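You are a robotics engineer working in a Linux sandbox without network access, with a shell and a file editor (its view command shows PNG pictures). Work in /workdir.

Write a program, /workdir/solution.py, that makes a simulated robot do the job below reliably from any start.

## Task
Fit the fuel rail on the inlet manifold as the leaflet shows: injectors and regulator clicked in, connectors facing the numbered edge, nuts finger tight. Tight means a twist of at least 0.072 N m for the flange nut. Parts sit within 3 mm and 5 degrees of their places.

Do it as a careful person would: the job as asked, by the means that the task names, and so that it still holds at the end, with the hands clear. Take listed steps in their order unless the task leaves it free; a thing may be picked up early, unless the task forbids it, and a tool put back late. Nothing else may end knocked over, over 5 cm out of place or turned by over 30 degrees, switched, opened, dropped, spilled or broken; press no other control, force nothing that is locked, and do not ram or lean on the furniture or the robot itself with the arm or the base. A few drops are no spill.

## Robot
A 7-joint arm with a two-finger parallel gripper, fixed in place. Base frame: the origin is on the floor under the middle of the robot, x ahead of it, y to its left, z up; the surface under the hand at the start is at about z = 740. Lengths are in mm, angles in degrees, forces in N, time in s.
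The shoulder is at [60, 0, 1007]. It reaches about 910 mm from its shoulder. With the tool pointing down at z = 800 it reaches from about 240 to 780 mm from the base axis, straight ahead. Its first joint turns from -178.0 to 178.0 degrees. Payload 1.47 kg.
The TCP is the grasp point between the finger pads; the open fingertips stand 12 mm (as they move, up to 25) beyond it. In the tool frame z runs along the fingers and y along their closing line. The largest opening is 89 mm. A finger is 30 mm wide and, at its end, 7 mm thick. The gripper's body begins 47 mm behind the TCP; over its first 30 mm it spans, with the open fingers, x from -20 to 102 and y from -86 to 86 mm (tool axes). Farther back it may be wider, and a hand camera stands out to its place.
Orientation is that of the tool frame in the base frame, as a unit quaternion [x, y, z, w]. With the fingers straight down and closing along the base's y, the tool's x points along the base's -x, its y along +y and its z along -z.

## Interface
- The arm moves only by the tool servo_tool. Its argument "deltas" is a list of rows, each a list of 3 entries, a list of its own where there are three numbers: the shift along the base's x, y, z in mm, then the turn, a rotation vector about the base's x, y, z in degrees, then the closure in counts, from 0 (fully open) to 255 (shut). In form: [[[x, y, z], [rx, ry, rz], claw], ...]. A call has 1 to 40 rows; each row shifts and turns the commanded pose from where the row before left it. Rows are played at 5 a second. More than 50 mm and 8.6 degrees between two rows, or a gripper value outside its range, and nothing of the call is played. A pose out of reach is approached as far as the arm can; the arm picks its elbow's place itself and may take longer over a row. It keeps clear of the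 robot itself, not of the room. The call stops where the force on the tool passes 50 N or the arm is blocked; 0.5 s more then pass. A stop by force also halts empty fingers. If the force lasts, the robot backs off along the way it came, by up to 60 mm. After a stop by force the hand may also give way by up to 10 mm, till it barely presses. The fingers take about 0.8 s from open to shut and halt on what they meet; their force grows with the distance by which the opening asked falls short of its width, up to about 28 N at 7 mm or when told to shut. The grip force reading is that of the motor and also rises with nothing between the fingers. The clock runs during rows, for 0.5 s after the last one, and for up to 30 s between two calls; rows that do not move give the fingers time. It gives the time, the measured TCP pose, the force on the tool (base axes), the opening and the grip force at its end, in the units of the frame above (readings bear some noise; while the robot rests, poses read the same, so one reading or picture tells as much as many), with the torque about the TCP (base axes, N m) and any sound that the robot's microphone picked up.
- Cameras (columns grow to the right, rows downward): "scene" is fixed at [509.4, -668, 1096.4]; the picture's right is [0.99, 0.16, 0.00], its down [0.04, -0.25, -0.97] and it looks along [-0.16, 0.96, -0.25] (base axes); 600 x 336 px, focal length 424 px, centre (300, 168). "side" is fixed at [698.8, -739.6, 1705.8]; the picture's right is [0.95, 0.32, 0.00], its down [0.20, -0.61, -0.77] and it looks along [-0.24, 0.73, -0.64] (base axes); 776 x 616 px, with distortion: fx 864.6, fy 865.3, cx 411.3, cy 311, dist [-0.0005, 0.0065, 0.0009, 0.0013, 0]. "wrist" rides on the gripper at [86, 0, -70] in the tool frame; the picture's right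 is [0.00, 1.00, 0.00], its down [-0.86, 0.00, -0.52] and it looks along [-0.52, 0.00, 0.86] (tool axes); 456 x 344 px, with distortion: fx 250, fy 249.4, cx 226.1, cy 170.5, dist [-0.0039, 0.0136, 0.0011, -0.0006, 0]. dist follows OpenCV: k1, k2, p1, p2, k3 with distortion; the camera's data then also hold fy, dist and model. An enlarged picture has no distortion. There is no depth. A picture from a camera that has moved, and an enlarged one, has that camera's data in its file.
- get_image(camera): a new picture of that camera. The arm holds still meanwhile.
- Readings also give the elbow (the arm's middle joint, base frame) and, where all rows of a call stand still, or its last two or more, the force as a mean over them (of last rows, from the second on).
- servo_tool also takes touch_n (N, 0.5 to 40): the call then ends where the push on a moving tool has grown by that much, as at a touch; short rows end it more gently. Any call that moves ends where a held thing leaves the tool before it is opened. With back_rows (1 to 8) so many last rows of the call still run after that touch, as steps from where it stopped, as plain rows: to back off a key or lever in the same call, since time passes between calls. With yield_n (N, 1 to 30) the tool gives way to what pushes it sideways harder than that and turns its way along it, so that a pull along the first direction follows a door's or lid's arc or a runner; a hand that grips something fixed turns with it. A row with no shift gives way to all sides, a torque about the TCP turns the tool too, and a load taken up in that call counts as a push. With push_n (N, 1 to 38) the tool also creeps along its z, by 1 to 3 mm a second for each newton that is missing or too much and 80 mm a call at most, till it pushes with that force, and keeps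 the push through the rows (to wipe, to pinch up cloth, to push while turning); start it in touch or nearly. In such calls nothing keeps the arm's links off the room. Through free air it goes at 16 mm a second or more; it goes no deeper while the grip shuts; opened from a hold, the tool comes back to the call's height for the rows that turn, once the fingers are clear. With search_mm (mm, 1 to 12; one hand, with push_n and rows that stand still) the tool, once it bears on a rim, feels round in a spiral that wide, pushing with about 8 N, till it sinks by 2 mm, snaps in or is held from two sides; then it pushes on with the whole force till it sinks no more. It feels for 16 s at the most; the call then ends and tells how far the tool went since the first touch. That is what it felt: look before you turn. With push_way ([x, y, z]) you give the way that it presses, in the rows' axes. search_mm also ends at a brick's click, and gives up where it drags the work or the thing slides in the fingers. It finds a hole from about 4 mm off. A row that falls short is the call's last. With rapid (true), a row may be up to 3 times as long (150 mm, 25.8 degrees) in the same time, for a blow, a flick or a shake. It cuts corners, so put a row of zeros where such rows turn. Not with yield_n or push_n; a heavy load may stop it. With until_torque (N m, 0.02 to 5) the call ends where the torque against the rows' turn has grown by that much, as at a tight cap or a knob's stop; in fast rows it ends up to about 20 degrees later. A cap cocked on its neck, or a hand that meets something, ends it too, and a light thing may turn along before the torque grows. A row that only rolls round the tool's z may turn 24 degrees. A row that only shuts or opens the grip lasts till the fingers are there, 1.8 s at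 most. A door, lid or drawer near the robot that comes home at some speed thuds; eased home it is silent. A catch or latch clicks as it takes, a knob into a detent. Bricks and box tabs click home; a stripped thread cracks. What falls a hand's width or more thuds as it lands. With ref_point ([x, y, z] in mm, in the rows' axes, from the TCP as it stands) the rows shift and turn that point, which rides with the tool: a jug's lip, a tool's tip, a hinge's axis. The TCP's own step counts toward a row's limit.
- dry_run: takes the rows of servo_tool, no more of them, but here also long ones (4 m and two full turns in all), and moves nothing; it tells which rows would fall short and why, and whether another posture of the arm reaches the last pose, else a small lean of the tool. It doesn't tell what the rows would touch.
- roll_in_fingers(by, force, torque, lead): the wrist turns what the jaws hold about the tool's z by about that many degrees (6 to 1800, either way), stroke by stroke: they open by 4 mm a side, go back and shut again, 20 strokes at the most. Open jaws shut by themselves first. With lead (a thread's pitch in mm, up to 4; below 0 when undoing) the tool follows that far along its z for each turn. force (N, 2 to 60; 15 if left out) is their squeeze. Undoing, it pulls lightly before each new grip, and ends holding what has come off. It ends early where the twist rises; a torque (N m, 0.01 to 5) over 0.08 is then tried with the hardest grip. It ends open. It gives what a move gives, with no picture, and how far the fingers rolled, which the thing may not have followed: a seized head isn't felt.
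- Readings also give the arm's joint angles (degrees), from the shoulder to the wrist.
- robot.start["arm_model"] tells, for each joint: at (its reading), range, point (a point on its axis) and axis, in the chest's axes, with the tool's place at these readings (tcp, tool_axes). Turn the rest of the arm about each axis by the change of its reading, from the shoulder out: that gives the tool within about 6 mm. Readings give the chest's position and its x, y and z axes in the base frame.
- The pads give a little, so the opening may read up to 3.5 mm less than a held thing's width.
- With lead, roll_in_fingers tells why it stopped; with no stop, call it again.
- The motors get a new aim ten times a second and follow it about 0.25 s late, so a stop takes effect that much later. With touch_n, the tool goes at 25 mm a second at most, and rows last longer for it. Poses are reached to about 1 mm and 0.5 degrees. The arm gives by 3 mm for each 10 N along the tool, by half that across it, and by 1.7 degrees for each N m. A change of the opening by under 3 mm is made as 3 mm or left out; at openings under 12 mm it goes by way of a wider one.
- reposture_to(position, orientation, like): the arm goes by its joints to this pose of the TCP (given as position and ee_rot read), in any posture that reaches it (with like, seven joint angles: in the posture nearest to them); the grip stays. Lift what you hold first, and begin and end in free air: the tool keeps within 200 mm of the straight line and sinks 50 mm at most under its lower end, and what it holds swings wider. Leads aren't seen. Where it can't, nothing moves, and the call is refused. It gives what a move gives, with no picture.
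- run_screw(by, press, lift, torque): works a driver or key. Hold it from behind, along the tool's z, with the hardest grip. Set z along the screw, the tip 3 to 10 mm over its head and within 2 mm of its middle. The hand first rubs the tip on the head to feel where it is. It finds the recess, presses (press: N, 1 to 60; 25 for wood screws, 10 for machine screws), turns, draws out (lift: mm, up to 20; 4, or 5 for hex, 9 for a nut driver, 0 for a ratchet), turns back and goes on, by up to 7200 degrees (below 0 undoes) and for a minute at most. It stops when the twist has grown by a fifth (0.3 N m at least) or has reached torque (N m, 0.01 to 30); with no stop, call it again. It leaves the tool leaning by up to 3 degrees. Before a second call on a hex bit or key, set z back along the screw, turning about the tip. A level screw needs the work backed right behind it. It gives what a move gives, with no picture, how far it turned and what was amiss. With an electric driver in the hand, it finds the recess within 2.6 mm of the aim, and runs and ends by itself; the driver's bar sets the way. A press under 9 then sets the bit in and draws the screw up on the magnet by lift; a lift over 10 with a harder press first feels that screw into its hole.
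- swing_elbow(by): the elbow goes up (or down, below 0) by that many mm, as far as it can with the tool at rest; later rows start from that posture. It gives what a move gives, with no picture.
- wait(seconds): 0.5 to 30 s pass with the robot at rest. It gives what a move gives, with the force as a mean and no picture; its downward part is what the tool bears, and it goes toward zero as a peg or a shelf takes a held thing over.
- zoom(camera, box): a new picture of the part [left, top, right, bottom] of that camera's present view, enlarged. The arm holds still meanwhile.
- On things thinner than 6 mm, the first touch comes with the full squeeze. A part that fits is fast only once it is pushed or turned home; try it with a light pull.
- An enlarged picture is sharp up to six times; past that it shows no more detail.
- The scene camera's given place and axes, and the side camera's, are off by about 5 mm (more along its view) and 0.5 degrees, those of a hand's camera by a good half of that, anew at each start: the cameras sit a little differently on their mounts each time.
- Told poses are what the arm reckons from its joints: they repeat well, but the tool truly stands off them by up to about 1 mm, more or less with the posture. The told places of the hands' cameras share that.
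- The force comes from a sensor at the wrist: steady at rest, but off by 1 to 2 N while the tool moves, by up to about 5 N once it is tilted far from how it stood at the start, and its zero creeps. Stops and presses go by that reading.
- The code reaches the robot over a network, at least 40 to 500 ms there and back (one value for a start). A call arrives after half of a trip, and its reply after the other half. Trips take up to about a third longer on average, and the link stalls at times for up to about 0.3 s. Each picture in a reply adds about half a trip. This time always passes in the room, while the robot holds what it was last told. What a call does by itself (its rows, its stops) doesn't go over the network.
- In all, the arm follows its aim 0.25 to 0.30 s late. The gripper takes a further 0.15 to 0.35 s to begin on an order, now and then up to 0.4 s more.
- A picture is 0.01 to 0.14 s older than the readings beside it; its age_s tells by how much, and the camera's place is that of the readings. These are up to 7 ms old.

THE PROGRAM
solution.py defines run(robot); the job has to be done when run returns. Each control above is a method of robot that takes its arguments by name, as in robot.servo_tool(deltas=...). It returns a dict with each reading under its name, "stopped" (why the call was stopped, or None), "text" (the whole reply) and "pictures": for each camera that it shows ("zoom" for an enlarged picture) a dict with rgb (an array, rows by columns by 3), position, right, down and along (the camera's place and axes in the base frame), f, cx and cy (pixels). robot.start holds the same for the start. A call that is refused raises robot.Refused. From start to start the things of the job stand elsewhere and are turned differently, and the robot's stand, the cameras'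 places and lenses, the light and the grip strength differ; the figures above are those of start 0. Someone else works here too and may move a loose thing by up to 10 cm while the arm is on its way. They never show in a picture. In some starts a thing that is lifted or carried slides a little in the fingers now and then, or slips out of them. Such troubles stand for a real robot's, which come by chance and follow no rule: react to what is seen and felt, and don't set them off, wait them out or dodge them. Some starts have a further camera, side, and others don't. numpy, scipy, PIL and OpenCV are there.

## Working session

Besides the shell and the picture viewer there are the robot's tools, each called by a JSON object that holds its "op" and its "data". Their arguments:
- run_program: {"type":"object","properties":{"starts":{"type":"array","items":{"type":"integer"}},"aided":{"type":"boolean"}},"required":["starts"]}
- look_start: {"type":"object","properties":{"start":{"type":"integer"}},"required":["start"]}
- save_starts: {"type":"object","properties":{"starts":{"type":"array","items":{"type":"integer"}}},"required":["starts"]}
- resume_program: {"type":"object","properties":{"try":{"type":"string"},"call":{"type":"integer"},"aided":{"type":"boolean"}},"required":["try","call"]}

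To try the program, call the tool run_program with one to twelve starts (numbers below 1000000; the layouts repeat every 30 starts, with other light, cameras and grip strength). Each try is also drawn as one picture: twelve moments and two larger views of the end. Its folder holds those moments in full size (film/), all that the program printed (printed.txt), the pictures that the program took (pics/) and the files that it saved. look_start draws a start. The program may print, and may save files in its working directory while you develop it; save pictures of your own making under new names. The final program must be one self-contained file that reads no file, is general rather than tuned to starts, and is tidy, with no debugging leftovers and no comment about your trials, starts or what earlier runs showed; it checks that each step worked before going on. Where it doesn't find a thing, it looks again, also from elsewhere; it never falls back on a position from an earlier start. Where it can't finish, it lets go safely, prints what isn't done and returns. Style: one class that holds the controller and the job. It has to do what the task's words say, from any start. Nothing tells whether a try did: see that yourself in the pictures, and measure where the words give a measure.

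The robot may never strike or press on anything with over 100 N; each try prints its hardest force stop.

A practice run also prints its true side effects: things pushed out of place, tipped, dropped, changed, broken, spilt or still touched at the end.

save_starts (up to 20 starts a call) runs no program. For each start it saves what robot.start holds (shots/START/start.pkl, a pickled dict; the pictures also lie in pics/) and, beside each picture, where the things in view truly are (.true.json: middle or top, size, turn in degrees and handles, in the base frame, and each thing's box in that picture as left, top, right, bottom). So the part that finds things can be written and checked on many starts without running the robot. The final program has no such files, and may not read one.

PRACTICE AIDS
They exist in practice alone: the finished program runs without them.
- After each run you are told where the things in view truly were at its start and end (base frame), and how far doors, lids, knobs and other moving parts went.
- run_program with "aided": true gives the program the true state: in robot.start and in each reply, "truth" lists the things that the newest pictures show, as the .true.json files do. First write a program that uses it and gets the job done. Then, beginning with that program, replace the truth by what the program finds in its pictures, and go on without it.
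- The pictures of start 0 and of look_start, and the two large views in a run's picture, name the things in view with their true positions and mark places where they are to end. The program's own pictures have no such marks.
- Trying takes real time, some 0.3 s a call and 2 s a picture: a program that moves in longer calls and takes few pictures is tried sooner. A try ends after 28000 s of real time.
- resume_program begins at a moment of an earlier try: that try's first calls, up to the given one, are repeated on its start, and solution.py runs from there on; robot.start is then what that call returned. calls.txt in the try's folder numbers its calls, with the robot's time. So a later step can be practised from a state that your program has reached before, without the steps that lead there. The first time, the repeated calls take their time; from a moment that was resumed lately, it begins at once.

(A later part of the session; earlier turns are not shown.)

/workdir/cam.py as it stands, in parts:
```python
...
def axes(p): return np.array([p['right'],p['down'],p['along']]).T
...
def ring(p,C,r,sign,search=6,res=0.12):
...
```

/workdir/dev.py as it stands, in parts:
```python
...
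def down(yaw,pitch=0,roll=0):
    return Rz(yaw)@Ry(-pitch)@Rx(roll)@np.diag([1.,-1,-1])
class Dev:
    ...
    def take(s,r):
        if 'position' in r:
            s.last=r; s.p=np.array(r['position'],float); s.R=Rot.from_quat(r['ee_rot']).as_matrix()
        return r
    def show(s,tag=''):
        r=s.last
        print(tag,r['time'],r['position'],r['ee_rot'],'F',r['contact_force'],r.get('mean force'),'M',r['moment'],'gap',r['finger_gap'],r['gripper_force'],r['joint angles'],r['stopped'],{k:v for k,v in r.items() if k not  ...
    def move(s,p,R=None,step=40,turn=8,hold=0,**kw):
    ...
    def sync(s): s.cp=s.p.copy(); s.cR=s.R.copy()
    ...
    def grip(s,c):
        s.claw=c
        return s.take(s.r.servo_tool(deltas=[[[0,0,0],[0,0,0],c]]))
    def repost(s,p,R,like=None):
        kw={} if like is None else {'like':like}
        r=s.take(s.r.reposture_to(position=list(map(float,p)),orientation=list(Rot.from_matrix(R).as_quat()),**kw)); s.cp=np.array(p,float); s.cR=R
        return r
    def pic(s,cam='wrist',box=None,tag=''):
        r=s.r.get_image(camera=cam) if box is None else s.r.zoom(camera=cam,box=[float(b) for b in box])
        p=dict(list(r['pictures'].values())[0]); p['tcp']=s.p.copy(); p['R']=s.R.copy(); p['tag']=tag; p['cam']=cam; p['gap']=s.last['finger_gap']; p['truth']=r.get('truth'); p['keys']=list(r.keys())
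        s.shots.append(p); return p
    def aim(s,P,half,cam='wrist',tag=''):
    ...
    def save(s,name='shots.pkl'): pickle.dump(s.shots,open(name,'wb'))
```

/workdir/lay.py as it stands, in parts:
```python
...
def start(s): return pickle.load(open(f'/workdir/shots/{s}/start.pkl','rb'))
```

View /workdir/v/a.png

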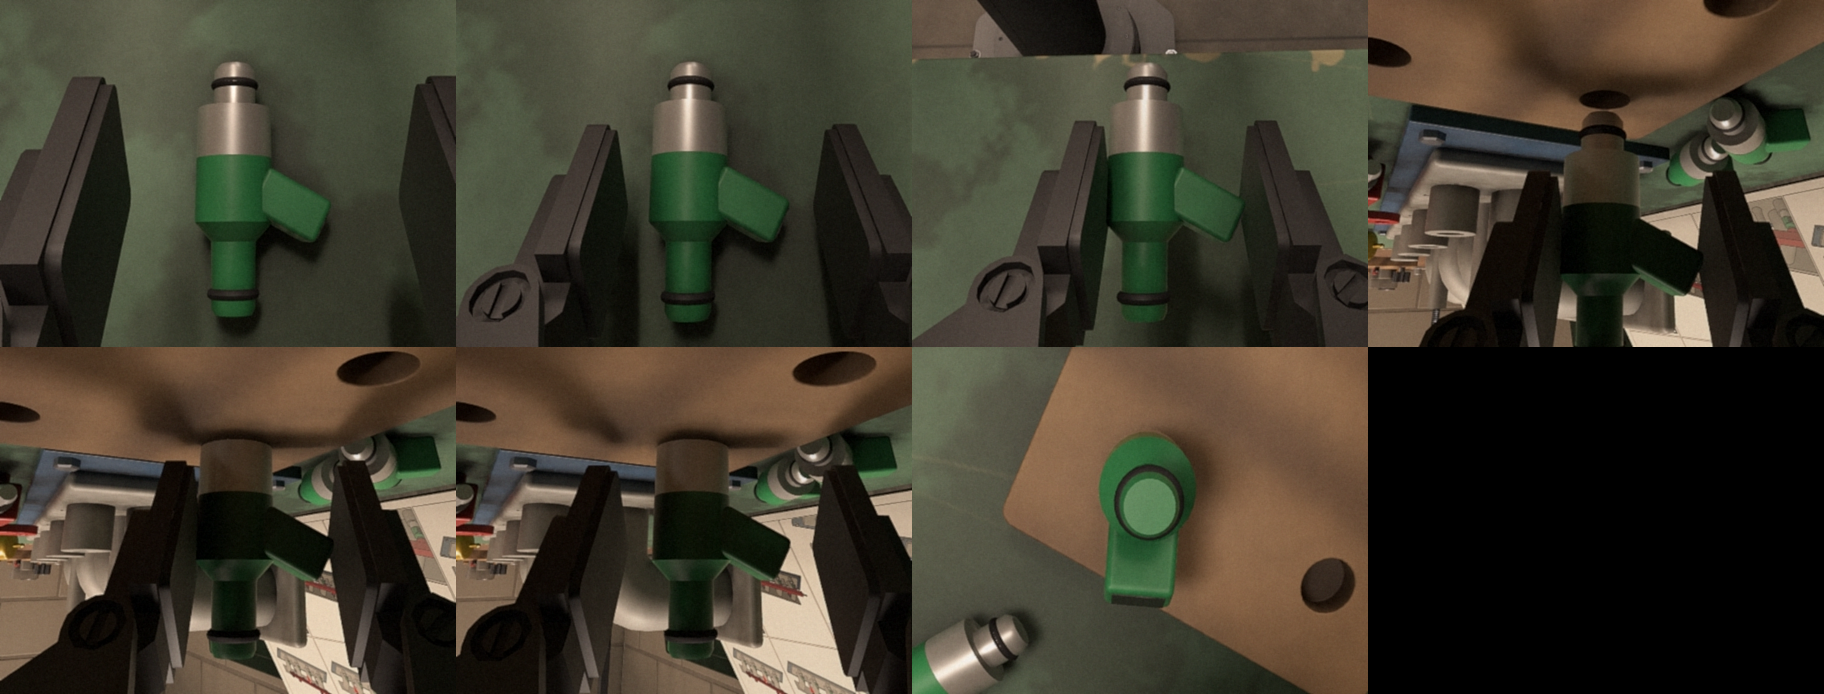

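View /workdir/v/b.png

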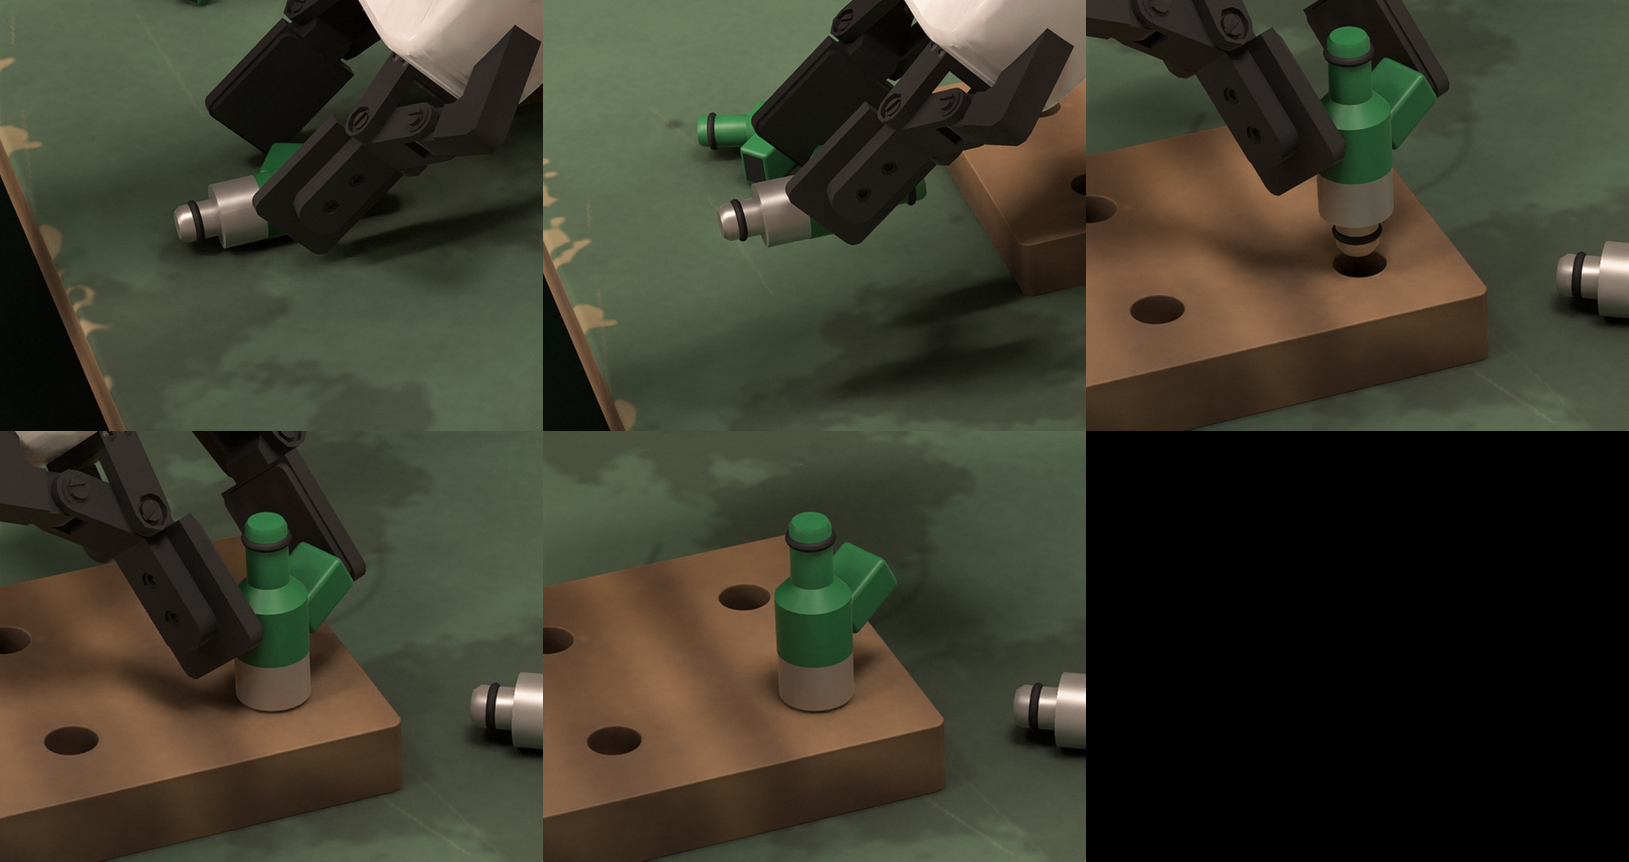

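```bash
cd /workdir; cat >> dev.py <<'E'
U=lambda a:np.array([np.cos(np.radians(a)),np.sin(np.radians(a)),0]);Z=np.array([0,0,1.])
def G(g): return int(round(255*(1-g/88.8)))
def ext(g): return 12+55*np.cos(np.arcsin((g/2-8.9)/55))-42.04
import cam
def fix(p,x=np.array([-1.8,4.11,3.03,.18,.05,.13])):
    q=dict(p);A=cam.axes(p);q['position']=p['position']+A@x[:3];A=A@Rot.from_rotvec(x[3:6],degrees=True).as_matrix();q['right'],q['down'],q['along']=A.T;return q
def brief(d,tag=''):
    r=d.last; print(tag,r['time'],r['position'],'F',r.get('mean force') or r['contact_force'],'M',r['moment'],'gap',r['finger_gap'],r['gripper_force'],{k:v for k,v in r.items() if k not in ('stopped','text','time','position','ee_rot','contact_force','mean force','moment','finger_gap','gripper_force','joint angles','elbow','chest position','chest axes','truth','pictures','arm_model',"joints allow a turn about the tool's z of")})
E
cat > solution.py <<'E'
import sys,os,time; sys.path.insert(0,'/workdir')
from dev import *
def run(robot):
    d=Dev.__new__(Dev); d.r=robot; d.claw=G(52); d.shots=[]; d.take(robot.wait(seconds=0.5)); d.sync()
    H=np.array([533,261,762.]); yaw=24
    d.repost(H+[0,0,160],down(yaw),like=[30,20,0,100,0,60,0])
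    d.move(H+[0,0,160]-65*U(yaw),down(yaw),hold=2)
    p=fix(d.aim(H+[0,0,50],35)); c,r,sc,rs=cam.ring(p,H+[0,0,56],4.9,-1); print('top',c,r,sc,rs)
    d.grip(G(34)); T=np.array([c[0],c[1],749.5+31+25])
    d.move(T+[0,0,50],hold=1); d.move(T,step=10,hold=2); brief(d,'at'); d.grip(255); brief(d,'grip')
    d.move(T+[0,0,50],step=10,hold=1); brief(d,'lift'); d.aim(T+[0,0,30],50)
    B=np.array([520.51,95.68,785.])
    d.move([480,150,930],down(0))
    d.move(B+[-65,0,120],down(0),hold=2)
    p=fix(d.aim(B,22)); c,r,sc,rs=cam.ring(p,B+[0,0,1],7.5,1); print('boss',c,r,sc,rs)
    P=np.array([c[0],c[1],785+56.])
    d.move(P+[0,0,60]);d.move(P+[0,0,5],step=15,hold=2);brief(d,'above');print(d.err);d.aim(B+[0,0,20],50)
    for k in range(22):
        d.move(d.cp-[0,0,1.5],hold=2);brief(d,f'{P[2]-d.p[2]:.1f}')
        if d.last['mean force'][2]>36: break
    d.aim(B+[0,0,20],50);d.aim(B+[0,0,20],50,'side')
    d.move(d.cp+[0,0,10],step=2,hold=2);brief(d,'back')
    d.grip(G(34));brief(d,'open');d.move(d.cp+[0,0,80]);d.aim(B+[0,0,20],50,'side')
    d.save()
E
```

```text
(no output)
```

{"op": "resume_program", "data": {"try": "007_start7", "call": 29, "aided": true}}

```text
start 7: the program crashed; ended at 116 s after 39 calls; force stops 0; side effects: injector is still touched; picture: runs/008_start7/film.png
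truly, at the start (base frame, mm): fuel rail middle [457.0, -62.0, 762.0], turned -100.0 degrees; rail spacer middle [672.0, -292.0, 750.0], turned 34.0 degrees; rail spacer middle [668.0, -240.0, 750.0], turned -82.0 degrees; fuel injector middle [622.0, 238.0, 750.0], turned 57.0 degrees; fuel injector middle [363.0, 204.0, 750.0], turned 89.0 degrees; fuel injector middle [386.0, 352.0, 750.0], turned -111.0 degrees; fuel injector middle [635.0, 185.0, 750.0], turned 16.0 degrees; pressure regulator middle [476.0, -325.0, 761.0], turned 28.0 degrees; flange nut middle [435.0, -331.0, 745.0], turned -166.0 degrees; flange nut middle [551.0, -453.0, 745.0], turned -37.0 degrees; fuel rail leaflet middle [827.0, 34.0, 873.0], turned -94.0 degrees; injector block middle [500.0, 290.0, 751.0], turned -90.0 degrees
truly, at the end (base frame, mm): fuel rail middle [457.0, -62.0, 762.0], turned -100.0 degrees; rail spacer middle [672.0, -292.0, 750.0], turned 34.0 degrees; rail spacer middle [668.0, -240.0, 750.0], turned -82.0 degrees; fuel injector middle [622.0, 238.0, 750.0], turned 57.0 degrees; fuel injector middle [529.0, 94.0, 806.0], turned 90.0 degrees; fuel injector middle [386.0, 352.0, 750.0], turned -111.0 degrees; fuel injector middle [635.0, 185.0, 750.0], turned 16.0 degrees; pressure regulator middle [476.0, -325.0, 761.0], turned 28.0 degrees; flange nut middle [435.0, -331.0, 745.0], turned -166.0 degrees; flange nut middle [551.0, -453.0, 745.0], turned -37.0 degrees; injector block middle [500.0, 290.0, 751.0], turned -90.0 degrees; fuel rail leaflet middle [827.0, 34.0, 873.0], turned -94.0 degrees
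, 841.1] F [0.0, -0.15, -0.35] M [0.05, 0.01, 0.0] gap 21.1 28.3 {}
1.3 87.6 [521.5, 94.4, 839.7] F [-0.07, -0.25, -0.25] M [0.04, 0.0, -0.01] gap 21.1 27.4 {}
2.9 89.1 [521.2, 94.4, 838.1] F [-0.04, -0.32, -0.31] M [0.05, 0.0, -0.01] gap 21.1 27.4 {}
4.1 90.7 [521.2, 94.4, 836.9] F [0.01, -0.29, -0.45] M [0.04, 0.0, 0.0] gap 21.1 27.8 {}
6.3 92.2 [521.1, 94.3, 834.7] F [-0.01, -0.2, -0.39] M [0.04, 0.01, 0.0] gap 21.1 27.7 {}
7.4 93.8 [521.3, 94.4, 833.6] F [0.01, -0.16, -0.27] M [0.02, 0.01, 0.0] gap 21.1 27.5 {}
8.7 95.3 [521.0, 94.4, 832.3] F [-0.04, -0.18, -0.34] M [0.02, -0.01, 0.0] gap 21.1 27.5 {}
10.9 96.9 [521.2, 94.2, 830.1] F [-0.04, -0.13, -0.41] M [0.01, 0.0, -0.01] gap 21.1 27.9 {}
11.8 98.5 [521.3, 94.5, 829.2] F [-0.12, -0.18, -0.36] M [0.02, 0.01, -0.01] gap 21.1 28.2 {}
12.3 100.0 [521.5, 94.5, 828.7] F [-0.5, -0.27, 1.95] M [0.03, 0.04, -0.01] gap 21.1 27.7 {}
12.3 101.5 [521.6, 94.4, 828.7] F [-1.35, -0.45, 4.75] M [0.01, 0.08, -0.01] gap 21.1 27.6 {}
12.3 103.1 [521.7, 94.4, 828.7] F [-3.25, -0.87, 8.74] M [0.0, 0.17, -0.01] gap 21.1 27.2 {}
12.4 104.7 [521.7, 94.4, 828.6] F [-4.39, -1.14, 10.92] M [-0.01, 0.21, -0.01] gap 21.1 28.5 {}
12.5 106.3 [522.1, 94.4, 828.5] F [-5.6, -1.42, 14.31] M [-0.03, 0.22, -0.01] gap 21.1 27.4 {}
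13.8 107.8 [521.4, 94.3, 827.2] F [-6.29, -2.06, 15.07] M [-0.03, 0.1, -0.05] gap 21.1 27.6 {'heard': 'snap'}
13.8 109.4 [521.5, 94.3, 827.2] F [-7.58, -1.71, 17.06] M [-0.05, 0.14, -0.01] gap 21.1 27.7 {}
13.8 111.0 [521.5, 94.3, 827.2] F [-9.63, -2.14, 21.15] M [-0.04, 0.22, 0.0] gap 21.1 27.7 {}
14.1 112.5 [521.6, 94.3, 826.9] F [-10.1, -2.28, 22.47] M [-0.04, 0.22, -0.01] gap 21.1 28.3 {}
15.2 114.1 [522.2, 94.1, 825.8] F [-9.49, -2.95, 23.47] M [-0.06, 0.2, -0.01] gap 21.1 28.1 {}
16.1 115.7 [522.4, 94.1, 824.9] F [-9.23, -3.25, 24.13] M [-0.05, 0.2, -0.01] gap 21.1 27.8 {}
Traceback (most recent call last):
  File "solution.py", line 21, in run
    d.aim(B+[0,0,20],50);d.aim(B+[0,0,20],50,'side')
                         ~~~~~^^^^^^^^^^^^^^^^^^^^^^
  File "/workdir/dev.py", line 49, in aim
    q=s.r.start['pictures'][cam]; c=q['position']; A=np.array([q['right'],q['down'],q['along']]).T; f,cx,cy=q['f'],q['cx'],q['cy']; H,W=q['rgb'].shape[:2]
      ~~~~~~~~~~~~~~~~~~~~~^^^^^
KeyError: 'side'
```

```bash
cd /workdir; head -9 runs/008_start7/printed.txt | cut -c1-200; ls runs/008_start7/pics | tail -12 | grep png; cat runs/008_start7/calls.txt | tail -45 | head -20
```

```text
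top [534.30435001 262.01044946 818.        ] 5.132330247920984 0.44755575 0.04156029082674239
at 68.6 [534.2, 261.4, 805.4] F [0.16, -0.06, 0.15] M [0.01, 0.02, -0.01] gap 34.1 0.1 {}
grip 70.1 [534.2, 261.4, 805.6] F [0.02, -0.02, 0.22] M [0.01, 0.0, -0.01] gap 21.1 27.9 {}
lift 72.3 [533.9, 261.9, 855.5] F [0.1, 0.1, -0.3] M [-0.02, 0.02, -0.01] gap 21.1 28.1 {}
boss [521.56669955  94.69369849 786.        ] 7.633221292557523 0.59063053 0.037084223917420486
above 80.7 [521.2, 94.3, 845.3] F [0.14, -0.09, -0.47] M [0.01, 0.02, 0.0] gap 21.1 28.1 {}
(array([-0.4, -0.4, -0.7]), array([ 0. , -0.1,  0.1]))
-3.1 82.8 [521.3, 94.2, 844.1] F [-0.03, 0.0, -0.23] M [0.01, 0.0, -0.01] gap 21.1 27.8 {}
-2.0 84.4 [521.2, 94.3, 843.0] F [-0.02, -0.02, -0.37] M [0.03, 0.01, -0.01] gap 21.1 27.9 {}
038_zoom.png
044_zoom.png
051_zoom.png
055_zoom.png
059_zoom.png
087_zoom.png
24 43.1 s servo_tool
25 44.4 s servo_tool
26 50.0 s servo_tool
27 53.7 s servo_tool
28 54.1 s zoom
29 54.7 s zoom
30 56.3 s wait
31 60.3 s reposture_to
32 62.1 s servo_tool
33 62.5 s zoom
34 64.5 s servo_tool
35 66.2 s servo_tool
36 68.6 s servo_tool
37 70.1 s servo_tool
38 72.3 s servo_tool
39 72.7 s zoom
40 74.7 s servo_tool
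41 76.5 s servo_tool
42 76.9 s zoom
43 78.6 s servo_tool
```

```bash
cd /workdir
cat > solution.py <<'E'
import sys,os,time; sys.path.insert(0,'/workdir')
from dev import *
def run(robot):
    d=Dev(robot); t=time.time()
    T=robot.start['truth']; T=T['things'] if isinstance(T,dict) else T
    rail=[x for x in T if x['name']=='fuel rail'][0]
    az0=np.degrees(np.arctan2(rail['centre'][1],rail['centre'][0]-60))
    az0=az0*0.8+np.random.uniform(-8,8)
    for k,az in enumerate((az0-40,az0,az0+40)):
        P=np.array([60,0,1075.])+U(az)*490
        if k==0: d.repost(P,down(az,31),like=[az,0,0,110,0,50,0])
        d.move(P,down(az,31),hold=1); d.pic(tag='arc')
        d.pic('wrist',[114,60,342,232],tag='arc2')
    print(time.time()-t, t)
    d.save()
E
```

```text
(no output)
```

{"op": "run_program", "data": {"starts": [0,1,2,3,4,5,6,8,9,10,11,12], "aided": true}}

```text
start 0: the program ran to its end; ended at 12 s after 10 calls; force stops 0; side effects: none; picture: runs/009_start0/film.png
truly, at the start (base frame, mm): fuel rail middle [358.0, 240.0, 762.0], turned -44.0 degrees; rail spacer middle [602.0, -80.0, 750.0], turned 108.0 degrees; rail spacer middle [595.0, 184.0, 750.0], turned 80.0 degrees; fuel injector middle [135.0, 405.0, 750.0], turned 24.0 degrees; fuel injector middle [214.0, 390.0, 750.0], turned 38.0 degrees; fuel injector middle [249.0, 525.0, 751.0], turned 129.0 degrees; fuel injector middle [106.0, 658.0, 750.0], turned -137.0 degrees; pressure regulator middle [499.0, 1.0, 761.0], turned 43.0 degrees; flange nut middle [205.0, 299.0, 745.0], turned -171.0 degrees; flange nut middle [526.0, 84.0, 745.0], turned -58.0 degrees; injector block middle [148.0, 559.0, 751.0], turned -45.0 degrees; fuel rail leaflet middle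 [585.0, 484.0, 873.0], turned -42.0 degrees
truly, at the end (base frame, mm): fuel rail middle [358.0, 240.0, 762.0], turned -44.0 degrees; rail spacer middle [602.0, -80.0, 750.0], turned 108.0 degrees; rail spacer middle [595.0, 184.0, 750.0], turned 80.0 degrees; fuel injector middle [135.0, 405.0, 750.0], turned 24.0 degrees; fuel injector middle [214.0, 390.0, 750.0], turned 38.0 degrees; fuel injector middle [249.0, 525.0, 751.0], turned 129.0 degrees; fuel injector middle [106.0, 658.0, 750.0], turned -137.0 degrees; pressure regulator middle [499.0, 1.0, 761.0], turned 43.0 degrees; flange nut middle [205.0, 299.0, 745.0], turned -171.0 degrees; flange nut middle [526.0, 84.0, 745.0], turned -58.0 degrees; injector block middle [148.0, 559.0, 751.0], turned -45.0 degrees; fuel rail leaflet middle [585.0, 484.0, 873.0], turned -42.0 degrees
11.623396396636963 1798243378.0082593

start 1: the program ran to its end; ended at 14 s after 10 calls; force stops 0; side effects: none; picture: runs/009_start1/film.png
truly, at the start (base frame, mm): fuel rail middle [293.0, 283.0, 762.0], turned -41.0 degrees; rail spacer middle [588.0, 398.0, 750.0], turned 92.0 degrees; rail spacer middle [485.0, 94.0, 750.0], turned -135.0 degrees; fuel injector middle [45.0, 542.0, 750.0], turned -74.0 degrees; fuel injector middle [325.0, 334.0, 751.0], turned -92.0 degrees; fuel injector middle [316.0, 578.0, 757.0], turned 108.0 degrees; fuel injector middle [206.0, 240.0, 750.0], turned -113.0 degrees; pressure regulator middle [615.0, -67.0, 761.0], turned 55.0 degrees; flange nut middle [622.0, 32.0, 745.0], turned -56.0 degrees; flange nut middle [754.0, 13.0, 745.0], turned -99.0 degrees
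truly, at the end (base frame, mm): fuel rail middle [293.0, 283.0, 762.0], turned -41.0 degrees; rail spacer middle [588.0, 398.0, 750.0], turned 92.0 degrees; rail spacer middle [485.0, 94.0, 750.0], turned -135.0 degrees; fuel injector middle [45.0, 542.0, 750.0], turned -74.0 degrees; fuel injector middle [325.0, 334.0, 751.0], turned -92.0 degrees; fuel injector middle [316.0, 578.0, 757.0], turned 108.0 degrees; fuel injector middle [206.0, 240.0, 750.0], turned -113.0 degrees; pressure regulator middle [615.0, -67.0, 761.0], turned 55.0 degrees; flange nut middle [622.0, 32.0, 745.0], turned -56.0 degrees; flange nut middle [754.0, 13.0, 745.0], turned -99.0 degrees; injector block middle [102.0, 487.0, 751.0], turned -50.0 degrees
11.372229099273682 1798243347.9601634

start 2: the program ran to its end; ended at 10 s after 10 calls; force stops 0; side effects: none; picture: runs/009_start2/film.png
truly, at the start (base frame, mm): fuel rail middle [394.0, 300.0, 762.0], turned 139.0 degrees; rail spacer middle [771.0, 265.0, 750.0], turned -14.0 degrees; rail spacer middle [853.0, 111.0, 750.0], turned -97.0 degrees; fuel injector middle [303.0, 721.0, 750.0], turned -140.0 degrees; fuel injector middle [375.0, 562.0, 750.0], turned -87.0 degrees; fuel injector middle [232.0, 286.0, 750.0], turned -98.0 degrees; fuel injector middle [168.0, 628.0, 750.0], turned -3.0 degrees; pressure regulator middle [661.0, 108.0, 761.0], turned -29.0 degrees; flange nut middle [709.0, -62.0, 745.0], turned 43.0 degrees; flange nut middle [371.0, 175.0, 745.0], turned 137.0 degrees
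truly, at the end (base frame, mm): fuel rail middle [394.0, 300.0, 762.0], turned 139.0 degrees; rail spacer middle [771.0, 265.0, 750.0], turned -14.0 degrees; rail spacer middle [853.0, 111.0, 750.0], turned -97.0 degrees; fuel injector middle [303.0, 721.0, 750.0], turned -140.0 degrees; fuel injector middle [375.0, 562.0, 750.0], turned -87.0 degrees; fuel injector middle [232.0, 286.0, 750.0], turned -98.0 degrees; fuel injector middle [168.0, 628.0, 750.0], turned -3.0 degrees; pressure regulator middle [661.0, 108.0, 761.0], turned -29.0 degrees; flange nut middle [709.0, -62.0, 745.0], turned 43.0 degrees; flange nut middle [371.0, 175.0, 745.0], turned 137.0 degrees; injector block middle [273.0, 636.0, 751.0], turned -34.0 degrees
9.332449674606323 1798243347.000299

start 3: the program ran to its end; ended at 14 s after 10 calls; force stops 0; side effects: none; picture: runs/009_start3/film.png
truly, at the start (base frame, mm): fuel rail middle [398.0, 122.0, 762.0], turned 100.0 degrees; rail spacer middle [531.0, -239.0, 750.0], turned -145.0 degrees; rail spacer middle [765.0, -118.0, 750.0], turned -178.0 degrees; fuel injector middle [604.0, 446.0, 750.0], turned 104.0 degrees; fuel injector middle [358.0, 483.0, 750.0], turned 67.0 degrees; fuel injector middle [398.0, 588.0, 750.0], turned 169.0 degrees; fuel injector middle [629.0, 493.0, 750.0], turned 118.0 degrees; pressure regulator middle [371.0, -151.0, 761.0], turned -47.0 degrees; flange nut middle [307.0, 41.0, 745.0], turned 21.0 degrees; flange nut middle [377.0, -215.0, 745.0], turned 62.0 degrees
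truly, at the end (base frame, mm): fuel rail middle [398.0, 122.0, 762.0], turned 100.0 degrees; rail spacer middle [531.0, -239.0, 750.0], turned -145.0 degrees; rail spacer middle [765.0, -118.0, 750.0], turned -178.0 degrees; fuel injector middle [604.0, 446.0, 750.0], turned 104.0 degrees; fuel injector middle [358.0, 483.0, 750.0], turned 67.0 degrees; fuel injector middle [398.0, 588.0, 750.0], turned 169.0 degrees; fuel injector middle [629.0, 493.0, 750.0], turned 118.0 degrees; pressure regulator middle [371.0, -151.0, 761.0], turned -47.0 degrees; flange nut middle [307.0, 41.0, 745.0], turned 21.0 degrees; flange nut middle [377.0, -215.0, 745.0], turned 62.0 degrees; injector block middle [494.0, 449.0, 751.0], turned -84.0 degrees
12.566725492477417 1798243348.5508525

start 4: the program ran to its end; ended at 11 s after 10 calls; force stops 0; side effects: none; picture: runs/009_start4/film.png
truly, at the start (base frame, mm): fuel rail middle [441.0, 68.0, 762.0], turned -98.0 degrees; rail spacer middle [631.0, -160.0, 750.0], turned -164.0 degrees; rail spacer middle [479.0, -187.0, 750.0], turned -11.0 degrees; fuel injector middle [421.0, 468.0, 750.0], turned -122.0 degrees; fuel injector middle [378.0, 293.0, 750.0], turned -137.0 degrees; fuel injector middle [557.0, 511.0, 750.0], turned 130.0 degrees; fuel injector middle [641.0, 404.0, 750.0], turned 47.0 degrees; pressure regulator middle [334.0, -94.0, 761.0], turned -29.0 degrees; flange nut middle [577.0, -399.0, 745.0], turned 117.0 degrees; flange nut middle [781.0, -197.0, 745.0], turned 153.0 degrees; regulator block middle [600.0, -280.0, 751.0], turned -90.0 degrees
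truly, at the end (base frame, mm): fuel rail middle [441.0, 68.0, 762.0], turned -98.0 degrees; rail spacer middle [631.0, -160.0, 750.0], turned -164.0 degrees; rail spacer middle [479.0, -187.0, 750.0], turned -11.0 degrees; fuel injector middle [421.0, 468.0, 750.0], turned -122.0 degrees; fuel injector middle [378.0, 293.0, 750.0], turned -137.0 degrees; fuel injector middle [557.0, 511.0, 750.0], turned 130.0 degrees; fuel injector middle [641.0, 404.0, 750.0], turned 47.0 degrees; pressure regulator middle [334.0, -94.0, 761.0], turned -29.0 degrees; flange nut middle [577.0, -399.0, 745.0], turned 117.0 degrees; flange nut middle [781.0, -197.0, 745.0], turned 153.0 degrees; injector block middle [475.0, 389.0, 751.0], turned -87.0 degrees
11.254960775375366 1798243372.265589

start 5: the program ran to its end; ended at 11 s after 10 calls; force stops 0; side effects: none; picture: runs/009_start5/film.png
truly, at the start (base frame, mm): fuel rail middle [369.0, 215.0, 762.0], turned 65.0 degrees; rail spacer middle [411.0, -204.0, 750.0], turned -88.0 degrees; rail spacer middle [474.0, -132.0, 750.0], turned 84.0 degrees; fuel injector middle [338.0, 527.0, 750.0], turned 174.0 degrees; fuel injector middle [313.0, 535.0, 750.0], turned -23.0 degrees; fuel injector middle [624.0, 555.0, 750.0], turned -60.0 degrees; fuel injector middle [294.0, 478.0, 750.0], turned 111.0 degrees; pressure regulator middle [645.0, -91.0, 761.0], turned 85.0 degrees; flange nut middle [684.0, -19.0, 745.0], turned -160.0 degrees; flange nut middle [760.0, -6.0, 745.0], turned 33.0 degrees; regulator block middle [600.0, -180.0, 751.0], turned -90.0 degrees
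truly, at the end (base frame, mm): fuel rail middle [369.0, 215.0, 762.0], turned 65.0 degrees; rail spacer middle [411.0, -204.0, 750.0], turned -88.0 degrees; rail spacer middle [474.0, -132.0, 750.0], turned 84.0 degrees; fuel injector middle [338.0, 527.0, 750.0], turned 174.0 degrees; fuel injector middle [313.0, 535.0, 750.0], turned -23.0 degrees; fuel injector middle [624.0, 555.0, 750.0], turned -60.0 degrees; fuel injector middle [294.0, 478.0, 750.0], turned 111.0 degrees; pressure regulator middle [645.0, -91.0, 761.0], turned 85.0 degrees; flange nut middle [684.0, -19.0, 745.0], turned -160.0 degrees; flange nut middle [760.0, -6.0, 745.0], turned 33.0 degrees; injector block middle [431.0, 511.0, 751.0], turned -87.0 degrees
10.809237718582153 1798243375.326

start 6: the program ran to its end; ended at 11 s after 10 calls; force stops 0; side effects: none; picture: runs/009_start6/film.png
truly, at the start (base frame, mm): fuel rail middle [242.0, 329.0, 762.0], turned 138.0 degrees; rail spacer middle [572.0, 165.0, 750.0], turned 8.0 degrees; rail spacer middle [447.0, 263.0, 750.0], turned -102.0 degrees; fuel injector middle [287.0, 567.0, 750.0], turned -57.0 degrees; fuel injector middle [241.0, 670.0, 750.0], turned 24.0 degrees; fuel injector middle [259.0, 514.0, 755.0], turned 173.0 degrees; fuel injector middle [299.0, 391.0, 750.0], turned -42.0 degrees; pressure regulator middle [728.0, 269.0, 761.0], turned -77.0 degrees; flange nut middle [485.0, 134.0, 745.0], turned 132.0 degrees; flange nut middle [446.0, 86.0, 745.0], turned -155.0 degrees; injector block middle [184.0, 594.0, 751.0], turned -45.0 degrees
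truly, at the end (base frame, mm): fuel rail middle [242.0, 329.0, 762.0], turned 138.0 degrees; rail spacer middle [572.0, 165.0, 750.0], turned 8.0 degrees; rail spacer middle [447.0, 263.0, 750.0], turned -102.0 degrees; fuel injector middle [287.0, 567.0, 750.0], turned -57.0 degrees; fuel injector middle [241.0, 670.0, 750.0], turned 24.0 degrees; fuel injector middle [259.0, 514.0, 755.0], turned 173.0 degrees; fuel injector middle [299.0, 391.0, 750.0], turned -42.0 degrees; pressure regulator middle [728.0, 269.0, 761.0], turned -77.0 degrees; flange nut middle [485.0, 134.0, 745.0], turned 132.0 degrees; flange nut middle [446.0, 86.0, 745.0], turned -155.0 degrees; injector block middle [184.0, 594.0, 751.0], turned -45.0 degrees
10.24031686782837 1798243325.8176403

start 8: the program ran to its end; ended at 13 s after 10 calls; force stops 0; side effects: none; picture: runs/009_start8/film.png
truly, at the start (base frame, mm): fuel rail middle [441.0, -186.0, 762.0], turned -90.0 degrees; rail spacer middle [519.0, -101.0, 750.0], turned 152.0 degrees; rail spacer middle [701.0, -408.0, 750.0], turned -61.0 degrees; fuel injector middle [668.0, 119.0, 750.0], turned -49.0 degrees; fuel injector middle [506.0, -26.0, 750.0], turned -3.0 degrees; fuel injector middle [348.0, -15.0, 750.0], turned 144.0 degrees; fuel injector middle [685.0, 200.0, 750.0], turned 47.0 degrees; pressure regulator middle [499.0, -625.0, 761.0], turned 121.0 degrees; flange nut middle [545.0, -491.0, 745.0], turned 64.0 degrees; flange nut middle [379.0, -364.0, 745.0], turned -172.0 degrees; injector block middle [550.0, 140.0, 751.0], turned -90.0 degrees
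truly, at the end (base frame, mm): fuel rail middle [441.0, -186.0, 762.0], turned -90.0 degrees; rail spacer middle [519.0, -101.0, 750.0], turned 152.0 degrees; rail spacer middle [701.0, -408.0, 750.0], turned -61.0 degrees; fuel injector middle [668.0, 119.0, 750.0], turned -49.0 degrees; fuel injector middle [506.0, -26.0, 750.0], turned -3.0 degrees; fuel injector middle [348.0, -15.0, 750.0], turned 144.0 degrees; fuel injector middle [685.0, 200.0, 750.0], turned 47.0 degrees; pressure regulator middle [499.0, -625.0, 761.0], turned 121.0 degrees; flange nut middle [545.0, -491.0, 745.0], turned 64.0 degrees; flange nut middle [379.0, -364.0, 745.0], turned -172.0 degrees; injector block middle [550.0, 140.0, 751.0], turned -90.0 degrees
11.242035150527954 1798243327.4601727

start 9: the program ran to its end; ended at 14 s after 10 calls; force stops 0; side effects: none; picture: runs/009_start9/film.png
truly, at the start (base frame, mm): fuel rail middle [366.0, 308.0, 762.0], turned 127.0 degrees; rail spacer middle [311.0, 225.0, 750.0], turned -178.0 degrees; rail spacer middle [632.0, 330.0, 750.0], turned -152.0 degrees; fuel injector middle [153.0, 510.0, 750.0], turned 73.0 degrees; fuel injector middle [212.0, 724.0, 750.0], turned 93.0 degrees; fuel injector middle [442.0, 608.0, 750.0], turned 48.0 degrees; fuel injector middle [85.0, 526.0, 750.0], turned -161.0 degrees; pressure regulator middle [526.0, 86.0, 761.0], turned 172.0 degrees; flange nut middle [627.0, 135.0, 745.0], turned 90.0 degrees; flange nut middle [653.0, 80.0, 745.0], turned -163.0 degrees; injector block middle [143.0, 608.0, 751.0], turned -47.0 degrees
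truly, at the end (base frame, mm): fuel rail middle [366.0, 308.0, 762.0], turned 127.0 degrees; rail spacer middle [311.0, 225.0, 750.0], turned -178.0 degrees; rail spacer middle [632.0, 330.0, 750.0], turned -152.0 degrees; fuel injector middle [153.0, 510.0, 750.0], turned 73.0 degrees; fuel injector middle [212.0, 724.0, 750.0], turned 93.0 degrees; fuel injector middle [442.0, 608.0, 750.0], turned 48.0 degrees; fuel injector middle [85.0, 526.0, 750.0], turned -161.0 degrees; pressure regulator middle [526.0, 86.0, 761.0], turned 172.0 degrees; flange nut middle [627.0, 135.0, 745.0], turned 90.0 degrees; flange nut middle [653.0, 80.0, 745.0], turned -163.0 degrees; injector block middle [143.0, 608.0, 751.0], turned -47.0 degrees
11.936607360839844 1798243325.6568758

start 10: the program ran to its end; ended at 11 s after 10 calls; force stops 0; side effects: none; picture: runs/009_start10/film.png
truly, at the start (base frame, mm): fuel rail middle [357.0, -170.0, 762.0], turned 113.0 degrees; rail spacer middle [334.0, -507.0, 750.0], turned 83.0 degrees; rail spacer middle [523.0, -384.0, 750.0], turned -35.0 degrees; fuel injector middle [391.0, 291.0, 750.0], turned -148.0 degrees; fuel injector middle [331.0, 181.0, 750.0], turned 177.0 degrees; fuel injector middle [478.0, 132.0, 750.0], turned 58.0 degrees; fuel injector middle [580.0, 214.0, 750.0], turned -18.0 degrees; pressure regulator middle [707.0, -297.0, 761.0], turned -10.0 degrees; flange nut middle [392.0, -461.0, 745.0], turned 164.0 degrees; flange nut middle [741.0, -337.0, 745.0], turned -28.0 degrees; regulator block middle [550.0, -480.0, 751.0], turned -90.0 degrees
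truly, at the end (base frame, mm): fuel rail middle [357.0, -170.0, 762.0], turned 113.0 degrees; rail spacer middle [334.0, -507.0, 750.0], turned 83.0 degrees; rail spacer middle [523.0, -384.0, 750.0], turned -35.0 degrees; fuel injector middle [391.0, 291.0, 750.0], turned -148.0 degrees; fuel injector middle [331.0, 181.0, 750.0], turned 177.0 degrees; fuel injector middle [478.0, 132.0, 750.0], turned 58.0 degrees; fuel injector middle [580.0, 214.0, 750.0], turned -18.0 degrees; pressure regulator middle [707.0, -297.0, 761.0], turned -10.0 degrees; flange nut middle [392.0, -461.0, 745.0], turned 164.0 degrees; flange nut middle [741.0, -337.0, 745.0], turned -28.0 degrees; injector block middle [448.0, 206.0, 751.0], turned -88.0 degrees; fuel rail leaflet middle [766.0, -34.0, 873.0], turned -84.0 degrees
9.65011978149414 1798243351.914657

start 11: the program ran to its end; ended at 11 s after 10 calls; force stops 0; side effects: none; picture: runs/009_start11/film.png
truly, at the start (base frame, mm): fuel rail middle [399.0, 187.0, 762.0], turned -50.0 degrees; rail spacer middle [862.0, -69.0, 750.0], turned -118.0 degrees; rail spacer middle [654.0, -49.0, 750.0], turned 23.0 degrees; fuel injector middle [370.0, 359.0, 751.0], turned -137.0 degrees; fuel injector middle [203.0, 353.0, 750.0], turned -118.0 degrees; fuel injector middle [337.0, 497.0, 750.0], turned -23.0 degrees; fuel injector middle [473.0, 506.0, 753.0], turned 78.0 degrees; pressure regulator middle [716.0, 2.0, 761.0], turned -8.0 degrees; flange nut middle [572.0, 164.0, 745.0], turned -135.0 degrees; flange nut middle [601.0, 86.0, 745.0], turned -114.0 degrees; injector block middle [280.0, 556.0, 751.0], turned -33.0 degrees
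truly, at the end (base frame, mm): fuel rail middle [399.0, 187.0, 762.0], turned -50.0 degrees; rail spacer middle [862.0, -69.0, 750.0], turned -118.0 degrees; rail spacer middle [654.0, -49.0, 750.0], turned 23.0 degrees; fuel injector middle [370.0, 359.0, 751.0], turned -137.0 degrees; fuel injector middle [203.0, 353.0, 750.0], turned -118.0 degrees; fuel injector middle [337.0, 497.0, 750.0], turned -23.0 degrees; fuel injector middle [473.0, 506.0, 753.0], turned 78.0 degrees; pressure regulator middle [716.0, 2.0, 761.0], turned -8.0 degrees; flange nut middle [572.0, 164.0, 745.0], turned -135.0 degrees; flange nut middle [601.0, 86.0, 745.0], turned -114.0 degrees; injector block middle [280.0, 556.0, 751.0], turned -33.0 degrees
9.556248903274536 1798243331.343993

start 12: the program ran to its end; ended at 11 s after 10 calls; force stops 0; side effects: none; picture: runs/009_start12/film.png
truly, at the start (base frame, mm): fuel rail middle [352.0, -33.0, 762.0], turned -89.0 degrees; rail spacer middle [286.0, -239.0, 750.0], turned 129.0 degrees; rail spacer middle [419.0, -111.0, 750.0], turned 43.0 degrees; fuel injector middle [380.0, 8.0, 750.0], turned -6.0 degrees; fuel injector middle [259.0, 108.0, 750.0], turned 118.0 degrees; fuel injector middle [366.0, 370.0, 750.0], turned -21.0 degrees; fuel injector middle [500.0, 411.0, 750.0], turned -7.0 degrees; pressure regulator middle [442.0, -335.0, 761.0], turned -124.0 degrees; flange nut middle [313.0, -348.0, 745.0], turned 156.0 degrees; flange nut middle [577.0, -419.0, 745.0], turned -69.0 degrees; regulator block middle [526.0, -333.0, 751.0], turned -66.0 degrees
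truly, at the end (base frame, mm): fuel rail middle [352.0, -33.0, 762.0], turned -89.0 degrees; rail spacer middle [286.0, -239.0, 750.0], turned 129.0 degrees; rail spacer middle [419.0, -111.0, 750.0], turned 43.0 degrees; fuel injector middle [380.0, 8.0, 750.0], turned -6.0 degrees; fuel injector middle [259.0, 108.0, 750.0], turned 118.0 degrees; fuel injector middle [366.0, 370.0, 750.0], turned -21.0 degrees; fuel injector middle [500.0, 411.0, 750.0], turned -7.0 degrees; pressure regulator middle [442.0, -335.0, 761.0], turned -124.0 degrees; flange nut middle [313.0, -348.0, 745.0], turned 156.0 degrees; flange nut middle [577.0, -419.0, 745.0], turned -69.0 degrees; injector block middle [450.0, 290.0, 751.0], turned -90.0 degrees
10.61072063446045 1798243373.7030494
```

```bash
cd /workdir; tail -qn1 runs/0{09,1*,20}*/printed.txt
```

```text
11.623396396636963 1798243378.0082593
11.372229099273682 1798243347.9601634
9.65011978149414 1798243351.914657
9.556248903274536 1798243331.343993
10.61072063446045 1798243373.7030494
9.332449674606323 1798243347.000299
12.566725492477417 1798243348.5508525
11.254960775375366 1798243372.265589
10.809237718582153 1798243375.326
10.24031686782837 1798243325.8176403
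11.242035150527954 1798243327.4601727
11.936607360839844 1798243325.6568758tail: cannot open 'runs/01**/printed.txt' for reading: No such file or directory
tail: cannot open 'runs/020*/printed.txt' for reading: No such file or directory
```

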